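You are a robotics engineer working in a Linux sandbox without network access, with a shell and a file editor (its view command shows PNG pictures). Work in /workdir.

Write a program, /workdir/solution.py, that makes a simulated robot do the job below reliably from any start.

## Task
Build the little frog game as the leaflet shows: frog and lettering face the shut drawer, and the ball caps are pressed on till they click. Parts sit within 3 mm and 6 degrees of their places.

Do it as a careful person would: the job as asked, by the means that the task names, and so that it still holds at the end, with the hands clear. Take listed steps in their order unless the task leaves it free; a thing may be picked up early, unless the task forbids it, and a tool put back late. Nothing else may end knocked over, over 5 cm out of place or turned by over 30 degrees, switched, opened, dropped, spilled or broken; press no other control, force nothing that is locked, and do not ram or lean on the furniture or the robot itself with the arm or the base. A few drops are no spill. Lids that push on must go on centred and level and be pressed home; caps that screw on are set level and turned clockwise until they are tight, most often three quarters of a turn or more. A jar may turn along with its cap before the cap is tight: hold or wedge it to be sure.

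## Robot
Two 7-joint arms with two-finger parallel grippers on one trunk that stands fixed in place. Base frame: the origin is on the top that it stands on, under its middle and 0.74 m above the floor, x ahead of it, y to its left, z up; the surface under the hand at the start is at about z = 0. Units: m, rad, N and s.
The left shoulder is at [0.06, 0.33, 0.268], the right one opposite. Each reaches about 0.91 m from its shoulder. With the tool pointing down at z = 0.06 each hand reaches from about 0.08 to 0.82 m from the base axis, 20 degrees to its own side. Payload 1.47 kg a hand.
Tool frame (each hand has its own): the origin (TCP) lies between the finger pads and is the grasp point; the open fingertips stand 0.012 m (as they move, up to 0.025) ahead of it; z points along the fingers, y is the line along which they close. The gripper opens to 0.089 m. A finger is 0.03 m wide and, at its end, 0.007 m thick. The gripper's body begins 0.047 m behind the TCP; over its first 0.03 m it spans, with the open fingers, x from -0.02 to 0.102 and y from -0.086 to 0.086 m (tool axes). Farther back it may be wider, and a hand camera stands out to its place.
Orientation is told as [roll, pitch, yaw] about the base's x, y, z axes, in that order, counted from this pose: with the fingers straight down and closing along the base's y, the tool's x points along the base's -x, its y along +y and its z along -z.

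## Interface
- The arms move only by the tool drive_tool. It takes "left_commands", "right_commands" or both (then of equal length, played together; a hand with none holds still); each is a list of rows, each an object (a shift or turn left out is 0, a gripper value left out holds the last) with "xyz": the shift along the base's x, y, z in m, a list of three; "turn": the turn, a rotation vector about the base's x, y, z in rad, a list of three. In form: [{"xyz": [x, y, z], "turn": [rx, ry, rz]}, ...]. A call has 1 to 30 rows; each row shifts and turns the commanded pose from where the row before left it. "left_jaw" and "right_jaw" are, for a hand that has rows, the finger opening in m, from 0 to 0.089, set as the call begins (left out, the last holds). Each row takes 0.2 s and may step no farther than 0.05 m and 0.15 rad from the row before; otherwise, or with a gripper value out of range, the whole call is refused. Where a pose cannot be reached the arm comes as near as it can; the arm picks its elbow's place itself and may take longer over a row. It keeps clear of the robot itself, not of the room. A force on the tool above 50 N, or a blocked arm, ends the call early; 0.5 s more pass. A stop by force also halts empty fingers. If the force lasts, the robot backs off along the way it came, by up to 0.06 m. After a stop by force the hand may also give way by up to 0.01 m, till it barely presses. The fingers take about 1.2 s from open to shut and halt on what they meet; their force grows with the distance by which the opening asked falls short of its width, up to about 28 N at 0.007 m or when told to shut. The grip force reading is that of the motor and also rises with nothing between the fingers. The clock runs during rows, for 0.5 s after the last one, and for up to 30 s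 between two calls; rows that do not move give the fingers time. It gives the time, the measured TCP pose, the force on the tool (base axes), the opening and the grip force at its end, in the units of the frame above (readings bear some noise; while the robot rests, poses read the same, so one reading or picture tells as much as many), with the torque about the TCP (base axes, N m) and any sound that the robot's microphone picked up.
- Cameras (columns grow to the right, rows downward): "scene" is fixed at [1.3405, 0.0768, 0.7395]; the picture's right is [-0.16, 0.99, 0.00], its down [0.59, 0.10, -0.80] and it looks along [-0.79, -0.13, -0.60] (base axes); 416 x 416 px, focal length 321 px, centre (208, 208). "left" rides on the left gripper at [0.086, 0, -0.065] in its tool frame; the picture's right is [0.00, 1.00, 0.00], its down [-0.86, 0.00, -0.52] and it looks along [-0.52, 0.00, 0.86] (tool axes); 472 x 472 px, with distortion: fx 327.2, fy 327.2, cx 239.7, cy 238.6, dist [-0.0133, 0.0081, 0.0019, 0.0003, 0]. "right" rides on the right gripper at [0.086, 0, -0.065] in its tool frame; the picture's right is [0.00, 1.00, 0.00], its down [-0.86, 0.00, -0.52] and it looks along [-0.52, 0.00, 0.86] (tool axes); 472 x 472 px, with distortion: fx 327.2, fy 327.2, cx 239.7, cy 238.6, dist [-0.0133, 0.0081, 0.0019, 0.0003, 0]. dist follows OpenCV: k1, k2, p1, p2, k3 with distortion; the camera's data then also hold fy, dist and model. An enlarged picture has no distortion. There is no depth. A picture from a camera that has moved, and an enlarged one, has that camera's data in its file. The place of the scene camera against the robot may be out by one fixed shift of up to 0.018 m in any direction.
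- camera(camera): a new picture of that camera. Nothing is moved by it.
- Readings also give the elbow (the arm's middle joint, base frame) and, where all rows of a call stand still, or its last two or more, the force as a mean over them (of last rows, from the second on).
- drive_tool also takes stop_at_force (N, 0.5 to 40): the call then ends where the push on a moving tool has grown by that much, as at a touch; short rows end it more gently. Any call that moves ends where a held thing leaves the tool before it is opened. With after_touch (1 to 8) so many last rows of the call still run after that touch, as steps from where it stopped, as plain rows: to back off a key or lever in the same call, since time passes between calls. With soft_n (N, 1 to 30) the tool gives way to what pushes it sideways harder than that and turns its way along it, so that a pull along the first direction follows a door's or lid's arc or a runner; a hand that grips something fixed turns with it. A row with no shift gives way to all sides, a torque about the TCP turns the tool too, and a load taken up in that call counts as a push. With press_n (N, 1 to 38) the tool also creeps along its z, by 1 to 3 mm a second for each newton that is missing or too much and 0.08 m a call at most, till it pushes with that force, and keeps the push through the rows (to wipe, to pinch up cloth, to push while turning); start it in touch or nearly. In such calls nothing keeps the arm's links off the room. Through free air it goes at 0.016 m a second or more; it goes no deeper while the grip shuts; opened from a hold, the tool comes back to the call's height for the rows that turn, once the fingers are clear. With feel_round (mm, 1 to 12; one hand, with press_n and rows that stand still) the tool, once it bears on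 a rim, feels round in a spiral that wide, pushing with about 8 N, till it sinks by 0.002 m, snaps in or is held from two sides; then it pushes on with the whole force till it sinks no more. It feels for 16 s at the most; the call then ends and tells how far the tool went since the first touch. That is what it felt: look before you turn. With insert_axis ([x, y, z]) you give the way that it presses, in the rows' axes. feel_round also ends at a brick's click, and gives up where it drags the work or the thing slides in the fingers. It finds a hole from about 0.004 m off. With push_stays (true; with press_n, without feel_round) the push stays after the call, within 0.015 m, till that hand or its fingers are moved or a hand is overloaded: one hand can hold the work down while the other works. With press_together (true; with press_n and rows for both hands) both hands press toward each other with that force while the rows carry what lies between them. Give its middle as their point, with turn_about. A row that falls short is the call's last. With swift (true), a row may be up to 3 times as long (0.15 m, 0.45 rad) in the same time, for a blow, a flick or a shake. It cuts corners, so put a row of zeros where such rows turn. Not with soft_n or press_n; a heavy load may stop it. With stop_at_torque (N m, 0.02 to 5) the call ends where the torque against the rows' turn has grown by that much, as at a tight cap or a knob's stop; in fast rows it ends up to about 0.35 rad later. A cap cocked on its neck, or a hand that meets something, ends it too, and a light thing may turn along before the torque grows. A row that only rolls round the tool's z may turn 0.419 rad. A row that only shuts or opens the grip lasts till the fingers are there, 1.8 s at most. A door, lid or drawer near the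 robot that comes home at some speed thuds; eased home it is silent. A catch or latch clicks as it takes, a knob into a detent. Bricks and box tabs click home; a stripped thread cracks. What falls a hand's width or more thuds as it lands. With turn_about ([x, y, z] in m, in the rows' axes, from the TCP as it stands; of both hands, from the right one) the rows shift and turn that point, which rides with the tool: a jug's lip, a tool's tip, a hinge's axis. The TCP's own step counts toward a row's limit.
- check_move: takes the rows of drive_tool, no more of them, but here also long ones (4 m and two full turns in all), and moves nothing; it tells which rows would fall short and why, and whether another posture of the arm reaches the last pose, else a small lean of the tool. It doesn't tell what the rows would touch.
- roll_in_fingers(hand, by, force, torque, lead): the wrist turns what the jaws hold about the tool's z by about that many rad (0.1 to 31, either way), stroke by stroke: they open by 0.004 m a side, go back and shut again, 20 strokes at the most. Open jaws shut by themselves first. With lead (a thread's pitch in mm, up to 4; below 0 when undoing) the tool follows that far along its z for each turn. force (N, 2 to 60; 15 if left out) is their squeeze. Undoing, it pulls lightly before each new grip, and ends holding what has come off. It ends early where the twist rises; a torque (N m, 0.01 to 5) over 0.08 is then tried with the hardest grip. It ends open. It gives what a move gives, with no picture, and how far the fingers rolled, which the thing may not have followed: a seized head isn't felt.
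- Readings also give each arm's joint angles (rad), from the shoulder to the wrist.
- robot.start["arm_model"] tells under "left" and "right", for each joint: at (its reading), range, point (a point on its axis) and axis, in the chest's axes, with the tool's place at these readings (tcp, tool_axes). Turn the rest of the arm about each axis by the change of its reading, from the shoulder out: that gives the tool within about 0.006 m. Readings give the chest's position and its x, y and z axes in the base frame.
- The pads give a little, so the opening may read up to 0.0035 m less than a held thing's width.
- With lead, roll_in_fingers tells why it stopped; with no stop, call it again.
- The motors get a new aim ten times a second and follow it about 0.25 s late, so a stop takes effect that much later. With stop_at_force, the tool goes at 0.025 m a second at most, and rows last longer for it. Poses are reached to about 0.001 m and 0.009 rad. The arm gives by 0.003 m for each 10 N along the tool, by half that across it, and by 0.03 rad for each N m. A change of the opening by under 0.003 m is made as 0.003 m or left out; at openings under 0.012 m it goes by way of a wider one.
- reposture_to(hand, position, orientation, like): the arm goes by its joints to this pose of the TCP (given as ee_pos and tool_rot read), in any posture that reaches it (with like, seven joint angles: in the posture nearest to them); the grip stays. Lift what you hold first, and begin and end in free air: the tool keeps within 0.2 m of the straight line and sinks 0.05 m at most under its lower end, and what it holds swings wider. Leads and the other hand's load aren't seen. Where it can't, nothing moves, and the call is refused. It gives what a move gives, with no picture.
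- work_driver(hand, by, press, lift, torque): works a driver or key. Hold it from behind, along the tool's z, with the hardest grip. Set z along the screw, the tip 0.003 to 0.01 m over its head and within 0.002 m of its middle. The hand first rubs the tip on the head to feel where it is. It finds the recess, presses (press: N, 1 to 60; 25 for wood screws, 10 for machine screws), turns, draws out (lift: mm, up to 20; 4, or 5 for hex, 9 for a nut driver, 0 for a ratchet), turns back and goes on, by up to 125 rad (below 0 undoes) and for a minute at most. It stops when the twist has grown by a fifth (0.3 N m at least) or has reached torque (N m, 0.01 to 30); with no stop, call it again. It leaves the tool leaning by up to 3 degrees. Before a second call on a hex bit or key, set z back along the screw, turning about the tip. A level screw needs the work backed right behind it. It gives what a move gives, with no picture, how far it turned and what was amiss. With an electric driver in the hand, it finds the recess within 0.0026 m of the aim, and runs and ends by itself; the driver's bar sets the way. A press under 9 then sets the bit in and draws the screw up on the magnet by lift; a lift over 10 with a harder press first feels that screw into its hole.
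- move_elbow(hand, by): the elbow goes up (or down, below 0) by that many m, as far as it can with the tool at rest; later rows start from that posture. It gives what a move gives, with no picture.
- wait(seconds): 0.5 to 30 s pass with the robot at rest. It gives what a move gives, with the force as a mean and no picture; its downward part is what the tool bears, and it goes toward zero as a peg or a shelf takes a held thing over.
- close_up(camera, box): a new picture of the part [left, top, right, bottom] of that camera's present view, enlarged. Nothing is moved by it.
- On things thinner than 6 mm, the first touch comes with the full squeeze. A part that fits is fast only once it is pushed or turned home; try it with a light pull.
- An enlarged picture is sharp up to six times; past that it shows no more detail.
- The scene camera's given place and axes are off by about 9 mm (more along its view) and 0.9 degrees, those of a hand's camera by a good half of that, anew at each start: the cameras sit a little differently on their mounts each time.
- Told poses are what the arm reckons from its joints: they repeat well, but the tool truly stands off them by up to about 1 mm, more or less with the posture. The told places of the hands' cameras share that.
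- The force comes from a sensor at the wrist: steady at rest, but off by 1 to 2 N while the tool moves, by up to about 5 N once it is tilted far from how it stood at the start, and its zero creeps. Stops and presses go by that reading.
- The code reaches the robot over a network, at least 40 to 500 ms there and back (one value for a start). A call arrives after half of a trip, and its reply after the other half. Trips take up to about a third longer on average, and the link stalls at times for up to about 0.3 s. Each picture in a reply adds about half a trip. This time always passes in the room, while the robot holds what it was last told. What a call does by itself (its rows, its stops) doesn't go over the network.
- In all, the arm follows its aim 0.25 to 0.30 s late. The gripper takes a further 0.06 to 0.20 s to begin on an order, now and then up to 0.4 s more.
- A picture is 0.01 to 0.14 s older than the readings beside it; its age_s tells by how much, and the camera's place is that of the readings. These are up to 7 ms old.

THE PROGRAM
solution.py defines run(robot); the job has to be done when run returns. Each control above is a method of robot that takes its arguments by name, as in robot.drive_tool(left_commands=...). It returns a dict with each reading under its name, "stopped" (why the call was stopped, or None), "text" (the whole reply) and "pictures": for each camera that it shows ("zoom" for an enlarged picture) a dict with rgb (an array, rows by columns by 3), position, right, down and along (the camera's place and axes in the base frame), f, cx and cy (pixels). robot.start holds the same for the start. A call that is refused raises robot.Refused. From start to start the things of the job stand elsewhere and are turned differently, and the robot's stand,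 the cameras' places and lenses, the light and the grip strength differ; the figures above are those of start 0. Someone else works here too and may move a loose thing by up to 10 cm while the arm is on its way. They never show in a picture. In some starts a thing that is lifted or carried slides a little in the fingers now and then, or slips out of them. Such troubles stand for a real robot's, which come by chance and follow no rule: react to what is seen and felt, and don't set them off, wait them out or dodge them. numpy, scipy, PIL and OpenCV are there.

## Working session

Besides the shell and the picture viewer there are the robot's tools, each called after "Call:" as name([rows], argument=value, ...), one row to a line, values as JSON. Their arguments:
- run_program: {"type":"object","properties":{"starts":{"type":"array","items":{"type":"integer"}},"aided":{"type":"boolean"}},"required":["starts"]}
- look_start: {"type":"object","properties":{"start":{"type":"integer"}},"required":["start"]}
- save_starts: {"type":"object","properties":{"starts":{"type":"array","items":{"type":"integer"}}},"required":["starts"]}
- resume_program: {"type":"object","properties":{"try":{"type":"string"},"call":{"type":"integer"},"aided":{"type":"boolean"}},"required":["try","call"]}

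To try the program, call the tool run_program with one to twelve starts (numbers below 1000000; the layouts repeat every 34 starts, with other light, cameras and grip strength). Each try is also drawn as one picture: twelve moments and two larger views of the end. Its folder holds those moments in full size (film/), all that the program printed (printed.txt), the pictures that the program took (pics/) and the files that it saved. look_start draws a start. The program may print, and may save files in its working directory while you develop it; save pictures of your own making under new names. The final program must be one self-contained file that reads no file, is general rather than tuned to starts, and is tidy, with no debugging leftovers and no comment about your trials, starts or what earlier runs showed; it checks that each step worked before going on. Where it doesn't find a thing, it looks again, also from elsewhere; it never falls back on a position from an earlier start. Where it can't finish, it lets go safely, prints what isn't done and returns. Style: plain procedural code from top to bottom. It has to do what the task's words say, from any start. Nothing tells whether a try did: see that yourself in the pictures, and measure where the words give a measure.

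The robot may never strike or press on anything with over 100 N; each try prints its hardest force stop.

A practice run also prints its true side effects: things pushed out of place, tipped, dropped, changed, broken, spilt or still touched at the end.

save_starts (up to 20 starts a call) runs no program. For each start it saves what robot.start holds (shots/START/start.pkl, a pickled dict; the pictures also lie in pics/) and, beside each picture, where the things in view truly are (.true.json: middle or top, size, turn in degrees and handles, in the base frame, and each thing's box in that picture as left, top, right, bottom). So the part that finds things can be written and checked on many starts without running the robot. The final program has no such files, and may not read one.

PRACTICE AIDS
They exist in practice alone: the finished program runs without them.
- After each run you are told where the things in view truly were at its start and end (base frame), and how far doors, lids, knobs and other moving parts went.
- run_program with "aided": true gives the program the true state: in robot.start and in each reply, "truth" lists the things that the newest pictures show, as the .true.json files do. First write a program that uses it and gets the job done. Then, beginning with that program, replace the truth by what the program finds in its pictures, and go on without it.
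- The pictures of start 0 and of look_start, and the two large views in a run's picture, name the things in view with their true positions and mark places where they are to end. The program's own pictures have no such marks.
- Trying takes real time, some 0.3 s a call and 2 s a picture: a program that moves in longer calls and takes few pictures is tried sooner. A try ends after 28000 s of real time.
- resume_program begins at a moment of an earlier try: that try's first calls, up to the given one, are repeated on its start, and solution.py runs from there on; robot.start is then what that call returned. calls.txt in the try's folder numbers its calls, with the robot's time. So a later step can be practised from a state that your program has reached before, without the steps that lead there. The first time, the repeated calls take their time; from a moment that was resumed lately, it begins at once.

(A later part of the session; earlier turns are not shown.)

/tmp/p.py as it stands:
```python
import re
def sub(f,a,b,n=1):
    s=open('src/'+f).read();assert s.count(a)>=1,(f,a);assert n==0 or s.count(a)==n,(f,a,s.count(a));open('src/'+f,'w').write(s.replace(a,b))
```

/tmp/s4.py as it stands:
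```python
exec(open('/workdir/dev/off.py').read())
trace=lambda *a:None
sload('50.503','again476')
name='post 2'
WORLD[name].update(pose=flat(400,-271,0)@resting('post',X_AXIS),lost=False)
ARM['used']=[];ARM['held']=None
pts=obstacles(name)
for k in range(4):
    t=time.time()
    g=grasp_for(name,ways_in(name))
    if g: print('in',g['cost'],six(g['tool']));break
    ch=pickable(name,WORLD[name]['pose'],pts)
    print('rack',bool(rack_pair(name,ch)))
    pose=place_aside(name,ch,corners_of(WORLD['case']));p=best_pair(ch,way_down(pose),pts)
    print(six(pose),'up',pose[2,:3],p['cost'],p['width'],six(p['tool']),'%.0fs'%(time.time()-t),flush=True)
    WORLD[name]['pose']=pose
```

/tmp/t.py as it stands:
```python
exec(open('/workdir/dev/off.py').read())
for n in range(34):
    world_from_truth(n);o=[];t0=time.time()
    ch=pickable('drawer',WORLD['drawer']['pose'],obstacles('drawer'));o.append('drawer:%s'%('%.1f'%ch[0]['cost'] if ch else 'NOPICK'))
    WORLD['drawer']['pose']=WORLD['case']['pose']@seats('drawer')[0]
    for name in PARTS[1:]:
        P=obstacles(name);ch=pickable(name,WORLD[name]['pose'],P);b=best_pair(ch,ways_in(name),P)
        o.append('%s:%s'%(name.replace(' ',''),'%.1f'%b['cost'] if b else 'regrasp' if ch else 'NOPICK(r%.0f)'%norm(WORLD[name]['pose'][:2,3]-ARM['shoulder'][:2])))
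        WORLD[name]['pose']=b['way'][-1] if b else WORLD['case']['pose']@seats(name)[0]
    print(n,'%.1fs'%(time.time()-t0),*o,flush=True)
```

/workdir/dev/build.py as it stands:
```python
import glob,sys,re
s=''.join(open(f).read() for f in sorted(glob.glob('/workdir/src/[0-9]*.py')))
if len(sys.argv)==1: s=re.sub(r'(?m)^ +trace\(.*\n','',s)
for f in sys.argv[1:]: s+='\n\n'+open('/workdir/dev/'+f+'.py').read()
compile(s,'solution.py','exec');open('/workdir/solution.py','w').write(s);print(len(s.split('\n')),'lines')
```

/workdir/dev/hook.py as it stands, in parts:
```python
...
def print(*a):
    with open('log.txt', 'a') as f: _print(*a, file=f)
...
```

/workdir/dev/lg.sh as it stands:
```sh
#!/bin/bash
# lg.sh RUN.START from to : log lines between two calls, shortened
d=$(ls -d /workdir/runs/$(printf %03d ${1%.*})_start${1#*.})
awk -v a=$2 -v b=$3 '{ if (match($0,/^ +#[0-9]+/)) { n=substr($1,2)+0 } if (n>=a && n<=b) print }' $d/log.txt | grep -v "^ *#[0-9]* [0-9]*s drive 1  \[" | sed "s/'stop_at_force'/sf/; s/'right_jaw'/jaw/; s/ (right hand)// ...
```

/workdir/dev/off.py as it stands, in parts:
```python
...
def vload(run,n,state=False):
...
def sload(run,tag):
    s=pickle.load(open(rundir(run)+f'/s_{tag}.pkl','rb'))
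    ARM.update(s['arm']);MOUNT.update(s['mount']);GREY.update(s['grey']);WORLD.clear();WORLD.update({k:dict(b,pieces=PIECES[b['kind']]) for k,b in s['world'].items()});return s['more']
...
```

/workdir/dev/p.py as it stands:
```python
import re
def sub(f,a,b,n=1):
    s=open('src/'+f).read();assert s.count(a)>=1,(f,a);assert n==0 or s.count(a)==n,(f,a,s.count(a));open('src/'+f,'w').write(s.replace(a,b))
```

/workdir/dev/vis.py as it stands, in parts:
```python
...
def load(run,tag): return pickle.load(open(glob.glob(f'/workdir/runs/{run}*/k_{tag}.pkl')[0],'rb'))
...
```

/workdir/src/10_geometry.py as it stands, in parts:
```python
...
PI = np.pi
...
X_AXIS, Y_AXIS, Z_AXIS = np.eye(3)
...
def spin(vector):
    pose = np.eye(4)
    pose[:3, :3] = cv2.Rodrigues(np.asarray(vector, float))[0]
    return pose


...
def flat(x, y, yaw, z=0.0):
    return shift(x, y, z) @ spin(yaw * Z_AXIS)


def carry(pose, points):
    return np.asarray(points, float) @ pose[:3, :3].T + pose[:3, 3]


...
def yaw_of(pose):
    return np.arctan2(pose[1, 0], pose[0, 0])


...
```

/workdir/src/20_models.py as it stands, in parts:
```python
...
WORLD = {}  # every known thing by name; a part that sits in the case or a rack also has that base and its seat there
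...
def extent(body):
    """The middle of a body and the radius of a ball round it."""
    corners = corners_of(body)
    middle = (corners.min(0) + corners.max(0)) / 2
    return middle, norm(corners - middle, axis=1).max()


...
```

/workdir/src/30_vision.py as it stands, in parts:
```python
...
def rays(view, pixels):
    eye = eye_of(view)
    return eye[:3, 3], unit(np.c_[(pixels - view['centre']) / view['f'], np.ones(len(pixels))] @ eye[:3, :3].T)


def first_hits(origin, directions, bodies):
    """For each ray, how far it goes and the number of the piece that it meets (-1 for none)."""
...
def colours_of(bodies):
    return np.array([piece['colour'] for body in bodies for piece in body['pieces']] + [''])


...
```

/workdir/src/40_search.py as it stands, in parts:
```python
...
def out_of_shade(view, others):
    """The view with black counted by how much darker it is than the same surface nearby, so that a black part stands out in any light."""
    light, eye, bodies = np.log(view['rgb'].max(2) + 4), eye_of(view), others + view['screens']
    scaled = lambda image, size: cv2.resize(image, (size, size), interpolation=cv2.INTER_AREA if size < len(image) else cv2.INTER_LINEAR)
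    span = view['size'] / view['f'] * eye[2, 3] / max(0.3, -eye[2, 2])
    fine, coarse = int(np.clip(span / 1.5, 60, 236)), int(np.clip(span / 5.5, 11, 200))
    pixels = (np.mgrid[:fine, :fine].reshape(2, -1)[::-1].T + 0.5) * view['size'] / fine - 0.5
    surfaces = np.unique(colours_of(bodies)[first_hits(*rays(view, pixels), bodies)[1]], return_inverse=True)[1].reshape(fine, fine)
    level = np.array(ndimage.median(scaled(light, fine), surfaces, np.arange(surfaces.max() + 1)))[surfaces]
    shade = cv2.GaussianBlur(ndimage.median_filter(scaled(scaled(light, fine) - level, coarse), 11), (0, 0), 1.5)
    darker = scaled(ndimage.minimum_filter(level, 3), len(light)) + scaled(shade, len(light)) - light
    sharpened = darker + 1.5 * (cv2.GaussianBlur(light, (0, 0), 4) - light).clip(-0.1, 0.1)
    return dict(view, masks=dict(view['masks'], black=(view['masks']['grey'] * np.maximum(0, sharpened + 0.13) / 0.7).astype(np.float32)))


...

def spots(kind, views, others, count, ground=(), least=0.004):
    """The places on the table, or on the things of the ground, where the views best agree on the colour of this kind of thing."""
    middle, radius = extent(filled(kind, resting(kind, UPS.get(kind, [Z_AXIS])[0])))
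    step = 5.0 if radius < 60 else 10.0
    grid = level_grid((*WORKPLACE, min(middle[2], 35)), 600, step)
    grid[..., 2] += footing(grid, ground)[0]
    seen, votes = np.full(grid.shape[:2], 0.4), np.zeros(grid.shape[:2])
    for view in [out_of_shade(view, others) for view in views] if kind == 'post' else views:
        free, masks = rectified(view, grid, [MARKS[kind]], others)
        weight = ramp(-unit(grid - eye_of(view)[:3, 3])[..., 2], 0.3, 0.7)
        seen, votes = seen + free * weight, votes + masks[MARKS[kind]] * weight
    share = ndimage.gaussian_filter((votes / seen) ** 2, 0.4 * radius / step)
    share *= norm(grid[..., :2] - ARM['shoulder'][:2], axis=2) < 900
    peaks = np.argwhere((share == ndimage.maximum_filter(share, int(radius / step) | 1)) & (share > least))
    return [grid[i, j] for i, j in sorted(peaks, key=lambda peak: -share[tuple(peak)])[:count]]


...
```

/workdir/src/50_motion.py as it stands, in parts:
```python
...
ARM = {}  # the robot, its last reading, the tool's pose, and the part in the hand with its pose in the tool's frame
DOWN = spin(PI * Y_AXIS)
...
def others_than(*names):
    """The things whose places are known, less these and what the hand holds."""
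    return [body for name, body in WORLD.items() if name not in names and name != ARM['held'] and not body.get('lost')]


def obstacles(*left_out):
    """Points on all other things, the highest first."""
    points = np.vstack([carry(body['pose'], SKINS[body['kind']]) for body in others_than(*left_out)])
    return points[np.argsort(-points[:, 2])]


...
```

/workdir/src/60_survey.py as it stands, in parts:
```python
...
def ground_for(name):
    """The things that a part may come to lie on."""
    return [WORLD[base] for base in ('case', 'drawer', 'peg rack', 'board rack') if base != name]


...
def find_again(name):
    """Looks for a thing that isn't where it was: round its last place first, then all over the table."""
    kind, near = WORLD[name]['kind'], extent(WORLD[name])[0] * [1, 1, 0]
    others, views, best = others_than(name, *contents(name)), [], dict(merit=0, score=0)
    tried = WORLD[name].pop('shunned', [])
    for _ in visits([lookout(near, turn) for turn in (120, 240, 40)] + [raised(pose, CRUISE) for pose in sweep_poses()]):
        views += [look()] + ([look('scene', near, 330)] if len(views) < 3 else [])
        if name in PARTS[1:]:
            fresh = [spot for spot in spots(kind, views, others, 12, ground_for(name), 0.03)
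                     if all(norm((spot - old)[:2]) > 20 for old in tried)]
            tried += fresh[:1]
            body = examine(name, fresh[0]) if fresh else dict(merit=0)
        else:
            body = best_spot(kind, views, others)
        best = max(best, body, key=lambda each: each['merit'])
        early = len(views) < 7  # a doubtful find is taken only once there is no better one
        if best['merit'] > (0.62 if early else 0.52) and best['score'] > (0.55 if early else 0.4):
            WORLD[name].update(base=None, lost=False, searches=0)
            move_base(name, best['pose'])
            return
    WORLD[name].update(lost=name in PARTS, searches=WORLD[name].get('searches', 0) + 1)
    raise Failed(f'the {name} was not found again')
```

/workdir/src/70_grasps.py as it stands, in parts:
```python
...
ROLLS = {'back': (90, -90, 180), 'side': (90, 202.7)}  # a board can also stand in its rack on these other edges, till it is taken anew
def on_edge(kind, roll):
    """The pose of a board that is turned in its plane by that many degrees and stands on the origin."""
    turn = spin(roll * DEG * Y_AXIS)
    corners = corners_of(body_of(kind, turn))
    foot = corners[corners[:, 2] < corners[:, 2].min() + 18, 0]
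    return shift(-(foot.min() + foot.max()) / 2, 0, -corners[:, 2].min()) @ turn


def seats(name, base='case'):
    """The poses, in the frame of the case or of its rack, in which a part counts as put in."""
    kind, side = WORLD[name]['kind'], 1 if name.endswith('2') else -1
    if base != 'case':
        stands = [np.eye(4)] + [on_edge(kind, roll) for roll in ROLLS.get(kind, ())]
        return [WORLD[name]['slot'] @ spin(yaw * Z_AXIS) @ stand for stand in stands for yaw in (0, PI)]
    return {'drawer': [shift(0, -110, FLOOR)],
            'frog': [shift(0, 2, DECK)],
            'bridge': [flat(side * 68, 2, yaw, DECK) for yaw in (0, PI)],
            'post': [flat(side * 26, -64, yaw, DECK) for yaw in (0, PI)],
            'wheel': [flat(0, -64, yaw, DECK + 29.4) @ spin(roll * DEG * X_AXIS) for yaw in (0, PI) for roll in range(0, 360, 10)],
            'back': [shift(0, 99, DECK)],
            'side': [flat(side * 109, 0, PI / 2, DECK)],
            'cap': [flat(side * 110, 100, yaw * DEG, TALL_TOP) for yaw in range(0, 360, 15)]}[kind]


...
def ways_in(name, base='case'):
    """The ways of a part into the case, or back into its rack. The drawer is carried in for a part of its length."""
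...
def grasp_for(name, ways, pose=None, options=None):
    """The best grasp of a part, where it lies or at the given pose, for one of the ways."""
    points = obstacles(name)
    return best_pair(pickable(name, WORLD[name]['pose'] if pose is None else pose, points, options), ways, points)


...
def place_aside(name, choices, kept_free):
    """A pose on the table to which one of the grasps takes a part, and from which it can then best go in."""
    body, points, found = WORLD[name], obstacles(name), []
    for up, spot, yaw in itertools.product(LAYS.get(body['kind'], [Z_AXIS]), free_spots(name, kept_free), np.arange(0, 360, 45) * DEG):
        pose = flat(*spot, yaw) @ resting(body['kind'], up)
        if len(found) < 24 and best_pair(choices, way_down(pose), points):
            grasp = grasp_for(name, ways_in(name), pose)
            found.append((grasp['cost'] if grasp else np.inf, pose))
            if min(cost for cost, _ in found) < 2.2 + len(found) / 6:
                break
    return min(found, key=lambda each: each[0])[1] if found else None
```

```bash
cd /workdir; export OMP_NUM_THREADS=1 OPENBLAS_NUM_THREADS=1; python - <<'E'
exec(open('dev/p.py').read())
sub('70_grasps.py','''        stands = [np.eye(4)] + [on_edge(kind, roll) for roll in ROLLS.get(kind, ())]
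        return [WORLD[name]['slot'] @ spin(yaw * Z_AXIS) @ stand for stand in stands for yaw in (0, PI)]
''','''        slots = [body['slot'] for part, body in WORLD.items() if part == name or (body['kind'] == kind and body['base'] == 'case')]
        stands = [np.eye(4)] + [on_edge(kind, roll) for roll in ROLLS.get(kind, ())]
        return [slot @ spin(yaw * Z_AXIS) @ stand for slot in slots for stand in stands for yaw in (0, PI)]
''')
sub('70_grasps.py','''    """A pose on the table to which one of the grasps takes a part, and from which it can then best go in."""
    body, points, found = WORLD[name], obstacles(name), []
''','''    """A pose on the table to which one of the grasps takes a part, and from which it can best go in, or else back into its rack."""
    body, points, found, ways = WORLD[name], obstacles(name), [], ways_in(name)
    if 'rack' in body and not body['base']:
        ways += [(cost + 1.5, poses) for cost, poses in ways_in(name, body['rack'])]
''')
sub('70_grasps.py',"grasp = grasp_for(name, ways_in(name), pose)","grasp = grasp_for(name, ways, pose)")
E
sed -i 's/^for k in range(4):/for k in range(4):/; s/print(.rack.,bool(rack_pair(name,ch)))/rp=rack_pair(name,ch);print("rack",rp and (rp["cost"],six(rp["way"][-1])))\n    if rp: break/' /tmp/s4.py; timeout 500 python /tmp/s4.py
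cat > dev/spottest.py <<'E'
"""offline: rank of the true spot of fallen posts among spots(), from the first wide views"""
exec(open('/workdir/dev/off.py').read())
trace=lambda *a:None
S=[('47.450','again157',dict(name='post 2',truth=(np.array([323,18,6.]),),wide=None)),('50.503','again141',dict(name='post 2',truth=(np.array([354,151,22.]),),wide=[39,40]))]
for f in sorted(glob.glob('/workdir/runs/048*/s_post*.pkl')):
    m=pickle.load(open(f,'rb'))['more']
    if m['truth'][0][2]!=33 and m['truth'][0][2]!=34: S.append(('48.'+f.split('start')[1][:3],f.split('s_')[-1][:-4],m))
R=[]
for k,(run,tag,m) in enumerate(S):
    if k%2!=int(sys.argv[1]): continue
    sload(run,tag);name=m['name'];wide=m['wide'] or [42,43]
    if run[:2]=='48': near=vload(run,wide[0])['d']['world'][name]['pose'][:3,3];d=vload(run,wide[0])['d'];near=carry(d['tool'],(0,0,0));near=carry(flat(*near[:2],yaw_of(d['tool']@DOWN)),(90,0,0))
    else: near=extent(WORLD[name])[0]*[1,1,0]
    o=[]
    for n in (1,2,3):
        vs=[vload(run,i) for i in wide[:n]]
        sp=spots('post',vs,others_than(name),12,ground_for(name),0.03,*([near] if len(sys.argv)>2 else []))
        o.append(next((i for i,s in enumerate(sp) if norm((s-m['truth'][0])[:2])<30),12))
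    R.append(o);print(k,run,m['truth'][0],'drop dist %.0f'%norm((near-m['truth'][0])[:2]),o,flush=True)
print('mean rank',np.mean(R,0))
E
(timeout 400 python dev/spottest.py 0 > /tmp/l0.txt 2>&1 &); timeout 400 python dev/spottest.py 1; sleep 8; cat /tmp/l0.txt
```

```text
rack None
[ 420.61 -280.61    6.    -35.18  -84.92  -35.18] up [1. 0. 0.] 0.5057183401817281 18 [  22.      0.     26.   -127.28   -0.    127.28] 17s
rack (np.float64(3.0243155175284433), array([366.74, 162.93,  15.55,  -0.05,   0.03, 134.97]))
1 50.503 [354. 151.  22.] drop dist 31 [2, 7, 7]
3 48.460 [484.  61.  83.] drop dist 1 [1, 0, 0]
5 48.461 [365. -72.  67.] drop dist 31 [0, 0, 0]
7 48.461 [327.  53.   6.] drop dist 16 [0, 0, 0]
9 48.462 [481.  23.  83.] drop dist 2 [0, 0, 0]
11 48.462 [415. 137.   6.] drop dist 14 [0, 0, 0]
13 48.462 [492. 105.   6.] drop dist 62 [12, 0, 0]
15 48.463 [416. -42.  63.] drop dist 30 [5, 2, 1]
17 48.464 [374.  -6.  25.] drop dist 0 [1, 0, 1]
19 48.465 [307.  54.   9.] drop dist 62 [0, 0, 0]
21 48.465 [307.  54.   9.] drop dist 114 [0, 0, 1]
23 48.467 [357. -62.  64.] drop dist 46 [0, 0, 0]
25 48.467 [391. -33.  64.] drop dist 17 [0, 1, 0]
mean rank [1.62 0.77 0.77]
0 47.450 [323.  18.   6.] drop dist 66 [12, 12, 12]
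2 48.460 [413. -18.  64.] drop dist 41 [0, 0, 0]
4 48.461 [443. -52.  83.] drop dist 1 [1, 0, 0]
6 48.461 [336.  27.   6.] drop dist 66 [12, 1, 1]
8 48.461 [418. -44.  64.] drop dist 27 [0, 1, 1]
10 48.462 [391.  63.   6.] drop dist 36 [0, 0, 0]
12 48.462 [349. 178.  22.] drop dist 45 [0, 0, 0]
14 48.463 [317. 103.   6.] drop dist 34 [1, 1, 1]
16 48.463 [287.  25.   9.] drop dist 43 [12, 12, 12]
18 48.465 [441.  31.  64.] drop dist 28 [0, 0, 0]
20 48.465 [307.  54.   9.] drop dist 107 [0, 1, 1]
22 48.466 [283.  89.   6.] drop dist 30 [1, 1, 1]
24 48.467 [360. -24.  67.] drop dist 16 [0, 3, 1]
26 48.467 [351.  83.  22.] drop dist 14 [8, 9, 6]
mean rank [3.36 2.93 2.57]
```

```bash
cd /workdir; export OMP_NUM_THREADS=1 OPENBLAS_NUM_THREADS=1; python - <<'E'
exec(open('dev/p.py').read())
sub('40_search.py','''def spots(kind, views, others, count, ground=(), least=0.004):
    """The places on the table, or on the things of the ground, where the views best agree on the colour of this kind of thing."""
''','''def spots(kind, views, others, count, ground=(), least=0.004, near=None):
    """The places on the table, or on the things of the ground, where the views best agree on the colour of this kind of thing.

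    Given where it was last known, places count for less the farther they are from there.
    """
''')
sub('40_search.py','''    share *= norm(grid[..., :2] - ARM['shoulder'][:2], axis=2) < 900
    peaks = np.argwhere((share == ndimage.maximum_filter(share, int(radius / step) | 1)) & (share > least))
''','''    distance = norm(grid[..., :2] - ARM['shoulder'][:2], axis=2)
    share *= (distance > 130) & (distance < 900)
    peaks = np.argwhere((share == ndimage.maximum_filter(share, int(radius / step) | 1)) & (share > least))
    if near is not None:
        share /= 1 + (norm(grid[..., :2] - near[:2], axis=2) / 130) ** 2
''')
sub('40_search.py','''    """The view with black counted by how much darker it is than the same surface nearby, so that a black part stands out in any light."""
''','''    """The view with black counted by how much darker it is than the same surface nearby, so that a black part stands out in any light.

    On wood, which stays brown in the shade, grey counts as well.
    """
''')
sub('40_search.py','''    surfaces = np.unique(colours_of(bodies)[first_hits(*rays(view, pixels), bodies)[1]], return_inverse=True)[1].reshape(fine, fine)
''','''    colours = colours_of(bodies)[first_hits(*rays(view, pixels), bodies)[1]].reshape(fine, fine)
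    surfaces = np.unique(colours, return_inverse=True)[1].reshape(fine, fine)
''')
sub('40_search.py','''    sharpened = darker + 1.5''','''    darker += 0.3 * scaled(ndimage.minimum_filter(colours == 'wood', 3).astype(np.float32), len(light)) * (1 - view['masks']['wood'])
    sharpened = darker + 1.5''')
sub('60_survey.py',"spots(kind, views, others, 12, ground_for(name), 0.03)","spots(kind, views, others, 12, ground_for(name), 0.03, near)")
E
grep -n "view" runs/047_start450/log.txt | awk '$1>="#157" && $1<="#165"' | head -5
(timeout 400 python dev/spottest.py 0 n > /tmp/l0.txt 2>&1 &); timeout 400 python dev/spottest.py 1 n; sleep 10; cat /tmp/l0.txt
```

```text
1 50.503 [354. 151.  22.] drop dist 31 [0, 0, 0]
3 48.460 [484.  61.  83.] drop dist 1 [0, 0, 0]
5 48.461 [365. -72.  67.] drop dist 31 [0, 0, 0]
7 48.461 [327.  53.   6.] drop dist 16 [0, 0, 0]
9 48.462 [481.  23.  83.] drop dist 2 [0, 0, 0]
11 48.462 [415. 137.   6.] drop dist 14 [0, 0, 0]
13 48.462 [492. 105.   6.] drop dist 62 [12, 0, 0]
15 48.463 [416. -42.  63.] drop dist 30 [1, 0, 0]
17 48.464 [374.  -6.  25.] drop dist 0 [1, 0, 0]
19 48.465 [307.  54.   9.] drop dist 62 [0, 0, 0]
21 48.465 [307.  54.   9.] drop dist 114 [1, 1, 1]
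23 48.467 [357. -62.  64.] drop dist 46 [0, 0, 0]
25 48.467 [391. -33.  64.] drop dist 17 [0, 0, 0]
mean rank [1.15 0.08 0.08]
0 47.450 [323.  18.   6.] drop dist 66 [12, 12, 12]
2 48.460 [413. -18.  64.] drop dist 41 [0, 0, 0]
4 48.461 [443. -52.  83.] drop dist 1 [0, 0, 0]
6 48.461 [336.  27.   6.] drop dist 66 [12, 0, 0]
8 48.461 [418. -44.  64.] drop dist 27 [0, 0, 0]
10 48.462 [391.  63.   6.] drop dist 36 [0, 0, 0]
12 48.462 [349. 178.  22.] drop dist 45 [0, 0, 0]
14 48.463 [317. 103.   6.] drop dist 34 [1, 0, 1]
16 48.463 [287.  25.   9.] drop dist 43 [12, 12, 12]
18 48.465 [441.  31.  64.] drop dist 28 [0, 0, 0]
20 48.465 [307.  54.   9.] drop dist 107 [0, 1, 1]
22 48.466 [283.  89.   6.] drop dist 30 [0, 0, 0]
24 48.467 [360. -24.  67.] drop dist 16 [0, 0, 0]
26 48.467 [351.  83.  22.] drop dist 14 [0, 0, 0]
mean rank [2.64 1.79 1.86]
```

```bash
cd /workdir; export OMP_NUM_THREADS=1 OPENBLAS_NUM_THREADS=1; sed -i "s/^for f in sorted(glob.glob('\/workdir\/runs\/048/S.append(('50.503','again386',dict(name='post 2',spot=np.array([350.,135,22]),truth=(np.array([354,151,22.]),),first=int(open('\/tmp\/first').read()))))\n&/" dev/posttest.py; grep -B6 "AGAIN examined \[350" runs/050_start503/log.txt | grep view | head -3; awk '/AGAIN examined \[350/{exit} /view/{v=$3} END{print v-3}' runs/050_start503/log.txt > /tmp/first; cat /tmp/first; sed -i "s/int(open('\/tmp\/first').read())/$(cat /tmp/first)/" dev/posttest.py
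(timeout 560 python dev/posttest.py 0 > /tmp/l0.txt 2>&1 &); timeout 560 python dev/posttest.py 1 | cut -c1-120; sleep 15; cut -c1-120 /tmp/l0.txt
```

```text
   #393 view 133 right
   #396 view 134 right
   #397 view 135 scene
132
1 50.503 again386 [354. 151.  22.] merit 0.80 score 0.84 overlap 0.77 err 3.8  3.8s
3 48.460 post25 [484.  61.  83.] merit 0.92 score 0.81 overlap 1.02 err 0.7  5.2s
5 48.461 post24 [365. -72.  67.] merit 0.97 score 0.81 overlap 1.12 err 2.1  8.2s
7 48.461 post40 [327.  53.   6.] merit 0.72 score 0.67 overlap 0.77 err 2.5  4.8s
9 48.462 post16 [481.  23.  83.] merit 0.95 score 0.88 overlap 1.01 err 2.0  6.2s
11 48.462 post32 [415. 137.   6.] merit 0.85 score 0.77 overlap 0.93 err 1.0  2.7s
13 48.462 post48 [492. 105.   6.] merit 0.77 score 0.76 overlap 0.78 err 2.8  1.8s
15 48.463 post24 [416. -42.  63.] merit 0.79 score 0.81 overlap 0.76 err 0.9  4.4s
17 48.464 post24 [374.  -6.  25.] merit 0.64 score 0.63 overlap 0.66 err 4.2  2.0s
19 48.465 post24 [307.  54.   9.] merit 0.74 score 0.67 overlap 0.82 err 2.3  3.0s
21 48.465 post48 [307.  54.   9.] merit 0.76 score 0.68 overlap 0.84 err 2.6  2.6s
23 48.467 post16 [357. -62.  64.] merit 0.92 score 0.85 overlap 1.00 err 2.2  4.5s
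25 48.467 post32 [391. -33.  64.] merit 0.88 score 0.80 overlap 0.97 err 2.2  4.5s
0 47.450 again157 [323.  18.   6.] merit 0.65 score 0.64 overlap 0.66 err 2.7  2.7s
2 48.460 post16 [413. -18.  64.] merit 0.92 score 0.82 overlap 1.01 err 0.5  8.6s
4 48.461 post16 [443. -52.  83.] merit 0.94 score 0.81 overlap 1.06 err 2.3  7.0s
6 48.461 post32 [336.  27.   6.] merit 0.83 score 0.82 overlap 0.84 err 3.1  3.5s
8 48.461 post48 [418. -44.  64.] merit 0.83 score 0.77 overlap 0.89 err 2.4  7.3s
10 48.462 post24 [391.  63.   6.] merit 0.90 score 0.84 overlap 0.95 err 1.8  2.0s
12 48.462 post40 [349. 178.  22.] merit 0.87 score 0.83 overlap 0.92 err 2.1  2.3s
14 48.463 post16 [317. 103.   6.] merit 0.74 score 0.75 overlap 0.73 err 1.2  2.2s
16 48.463 post32 [287.  25.   9.] merit 0.52 score 0.52 overlap 0.52 err 1.5  2.2s
18 48.465 post16 [441.  31.  64.] merit 0.95 score 0.84 overlap 1.06 err 2.0  4.4s
20 48.465 post33 [307.  54.   9.] merit 0.74 score 0.67 overlap 0.80 err 2.4  2.9s
22 48.466 post16 [283.  89.   6.] merit 0.78 score 0.69 overlap 0.86 err 0.8  2.8s
24 48.467 post24 [360. -24.  67.] merit 0.78 score 0.73 overlap 0.83 err 2.7  5.3s
26 48.467 post40 [351.  83.  22.] merit 0.89 score 0.84 overlap 0.94 err 2.1  2.1s
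```

```bash
cd /workdir; export OMP_NUM_THREADS=1 OPENBLAS_NUM_THREADS=1; sed "s/if k%2!=int(sys.argv\[1\]): continue/if k not in (0,16): continue/; s/^        o.append(next/        print(np.array(sp)[:5,:2].tolist());o.append(next/" dev/spottest.py > /tmp/s7.py; grep -A14 "STATE again157" runs/047_start450/log.txt | grep view; timeout 200 python /tmp/s7.py 0 n
```

```text
   #159 view 42 right
   #160 view 43 scene
   #162 view 44 right
   #164 view 45 right
   #166 view 46 right
   #167 view 47 scene
   #169 view 48 right
   #170 view 49 scene
[[355.0, 40.0], [430.0, -30.0], [325.0, 65.0], [405.0, 75.0], [465.0, -70.0]]
[[405.0, -10.0], [355.0, 40.0], [470.0, -70.0], [405.0, 75.0], [500.0, -105.0]]
[[405.0, -10.0], [355.0, 40.0], [470.0, -70.0], [405.0, 75.0], [500.0, -105.0]]
0 47.450 [323.  18.   6.] drop dist 66 [12, 12, 12]
[[335.0, 125.0], [290.0, 100.0], [220.0, -20.0], [205.0, -35.0], [295.0, 170.0]]
[[290.0, 100.0], [230.0, -25.0], [335.0, 125.0], [250.0, 135.0], [390.0, 135.0]]
[[295.0, 100.0], [230.0, -20.0], [335.0, 125.0], [290.0, 175.0], [385.0, 130.0]]
16 48.463 [287.  25.   9.] drop dist 43 [12, 12, 12]
mean rank [12. 12. 12.]
```

```bash
cd /workdir; cat dev/t.py dev/t_arg; sed -n 136,146p runs/050_start503/calls.txt | cut -c1-150
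```

```text
def run(robot):
    a=open('/workdir/dev/t_arg').read().split()
    load_state(_Proxy(robot),a[0],a[1])
    try:
        for name in [n.replace('_',' ') for n in a[2:]]:
            if '=' in name or '(' in name: exec(name.replace(' ','_').replace('~',' ')); continue
            _fit_part(name); _print('done',name)
    except (Failed, GivenUp) as e: _print('FAILED',e)
    except Exception: print(_tb.format_exc()); _print('EXC', _tb.format_exc()[-400:])
    clear_hand()
47.450 again157 WORLD['post'+chr(32)+'2']['lost']=True post_2
136 361.1 s drive_tool
137 362.0 s drive_tool
138 363.6 s drive_tool
139 365.7 s drive_tool
140 366.7 s drive_tool
141 367.6 s drive_tool
142 370.0 s drive_tool
143 370.1 s close_up
144 370.2 s close_up
145 375.9 s drive_tool
146 377.3 s move_elbow
```

```bash
cd /workdir; echo "50.503 again141 WORLD['post'+chr(32)+'2']['lost']=True post_2 wheel" > dev/t_arg; python dev/build.py hook full t
```

```text
2435 lines
```

Call:
resume_program(try="050_start503", call=141)

```text
start 503: the program ran to its end; ended at 740 s after 132 calls; force stops 0; side effects: none; picture: runs/051_start503/film.png
truly, at the start (base frame, m): game case middle [0.478, -0.027, 0.089], turned 42.0 degrees; back board middle [0.138, 0.074, 0.07], turned 135.0 degrees; side board middle [0.173, 0.11, 0.053], turned 135.0 degrees; side board middle [0.209, 0.145, 0.053], turned 135.0 degrees; frog middle [0.346, -0.283, 0.033], turned -70.0 degrees; mill post middle [0.368, 0.163, 0.03], turned 135.0 degrees; bridge middle [0.283, 0.247, 0.033], turned -135.0 degrees; mill post middle [0.332, 0.198, 0.03], turned 135.0 degrees; bridge middle [0.23, 0.301, 0.033], turned -135.0 degrees; mill wheel middle [0.641, -0.516, 0.015],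 turned -174.0 degrees; score drawer middle [0.723, -0.223, 0.019], turned 137.0 degrees; ball cap middle [0.663, -0.402, 0.013], turned 129.0 degrees; ball cap middle [0.487, -0.379, 0.013], turned 84.0 degrees; leaflet middle [0.354, -0.521, 0.133], turned 133.0 degrees
truly, at the end (base frame, m): game case middle [0.478, -0.027, 0.089], turned 42.0 degrees; back board middle [0.138, 0.074, 0.07], turned 135.0 degrees; side board middle [0.173, 0.11, 0.053], turned 135.0 degrees; side board middle [0.209, 0.145, 0.053], turned 135.0 degrees; frog middle [0.479, -0.028, 0.091], turned 42.0 degrees; mill post middle [0.502, -0.092, 0.072], turned -138.0 degrees; bridge middle [0.426, -0.072, 0.075], turned -138.0 degrees; mill post middle [0.541, -0.057, 0.072], turned -138.0 degrees; bridge middle [0.528, 0.02, 0.075], turned 42.0 degrees; mill wheel middle [0.521, -0.074, 0.088], turned 42.0 degrees; score drawer middle [0.498, -0.048, 0.027], turned 42.0 degrees; ball cap middle [0.663, -0.402, 0.013], turned 129.0 degrees; ball cap middle [0.487, -0.379, 0.013], turned 84.0 degrees
done post 2
done wheel
```

```bash
cd /workdir; dev/lg.sh 51.503 0 999 "drive\|move_ \|view\|refit" | cut -c1-160 | head -60; python dev/build.py hook full; cp -r src backup/src_v4b
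```

```text
 * AGAIN post 2
=== STATE again141 call 141
 * AGAIN examined [355. 145. 22.1] 0.81 0.85
 * AGAIN found post 2 [360.4 164.8 22.8 67. -65.5 50.9] moved [-23.3 6.2]
 * grasp post 2 1.48 [25. 0. 26. 0. -90. 0.] 26 None
 * confirm post 2 0.68 0.64 [0.1 -0.5 -0.9 -0. -0. 0. ]
 * hold 1 0.81 [1. -0.6 0.7 0.1 0.1 -0.3]
 * follow [2.2 -0.2 -0.3 0.1 -0.1 0.2]
 * grasp post 2 2.74 [22. 0. 42.2 -173.9 -0. 46.6] 32 None
 * confirm post 2 0.83 0.7 [0. 0.2 -2.5 0.1 -0. 0. ]
 * hold 2 0.77 [0.7 -0.2 -0.4 -0.1 -0.1 0. ]
 * follow [-0.1 0.2 -0.9 0. -0.1 0.1]
 * grasp post 2 -0.0 [0. 0. 40.9 127.3 -127.3 0. ] 26 None
 * confirm post 2 0.94 [0.1 -0.5 -0. 0.1 0. 0.1]
 * TROUBLE the hand was stopped in row 5: the held thing left the tool
 * AGAIN post 2
=== STATE again194 call 194
 * AGAIN examined [365. 140. 22.1] 0.88 0.89
 * AGAIN found post 2 [371.7 153.2 20.5 48.2 -79.5 46.6] moved [-30.9 10. ]
 * grasp post 2 1.02 [25. 0. 26. -127.3 -0. 127.3] 32 None
 * confirm post 2 0.83 0.86 [-0. -0.1 0.4 -0. 0. 0. ]
 * hold 1 0.8 [0.2 -0.3 -0.1 -0. -0.3 0.1]
 * follow [-0.6 0.5 -0.4 -0. -0.2 -0.1]
 * grasp post 2 2.75 [22. 0. 42.2 -173.9 -0. 46.6] 32 None
 * confirm post 2 0.81 0.7 [0. -1.1 -1.7 0.3 -0. 0. ]
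 * hold 2 0.78 [0.5 -0.3 -0.6 -0.1 -0. 0. ]
 * follow [0.1 0.1 -1.3 0.3 0.2 0.2]
 * grasp post 2 -0.0 [0. 0. 40.9 127.3 -127.3 0. ] 26 None
 * confirm post 2 0.93 [0.1 -0.6 -0. 0.1 0. 0.4]
 * hold 2 0.83 [0.3 -0.1 0.5 0. -0.4 -0. ]
 * follow [-0.5 0.2 -0.8 0.3 0.2 -0.2]
 * seat post 2 1 0.89 119 [-0.5 -2.5 -0.1 0. -0. 0.1]
 * grasp wheel 0.72 [0. 0. 11.7 -0. -180. -0. ] 42.7 None
 * confirm wheel 0.93 0.92 [0.3 -2.1 -0.1 0. 0. -0.5]
 * hold 2 0.8 [1.4 -0.1 0.3 -0.1 -0.2 0.1]
 * follow [-0.8 -0.3 0.4 -0.1 -0.1 -0.2]
 * seat wheel 1 0.85 98 [-0.3 -0.6 -0.3 0.2 0. -0.1]
2423 lines
```

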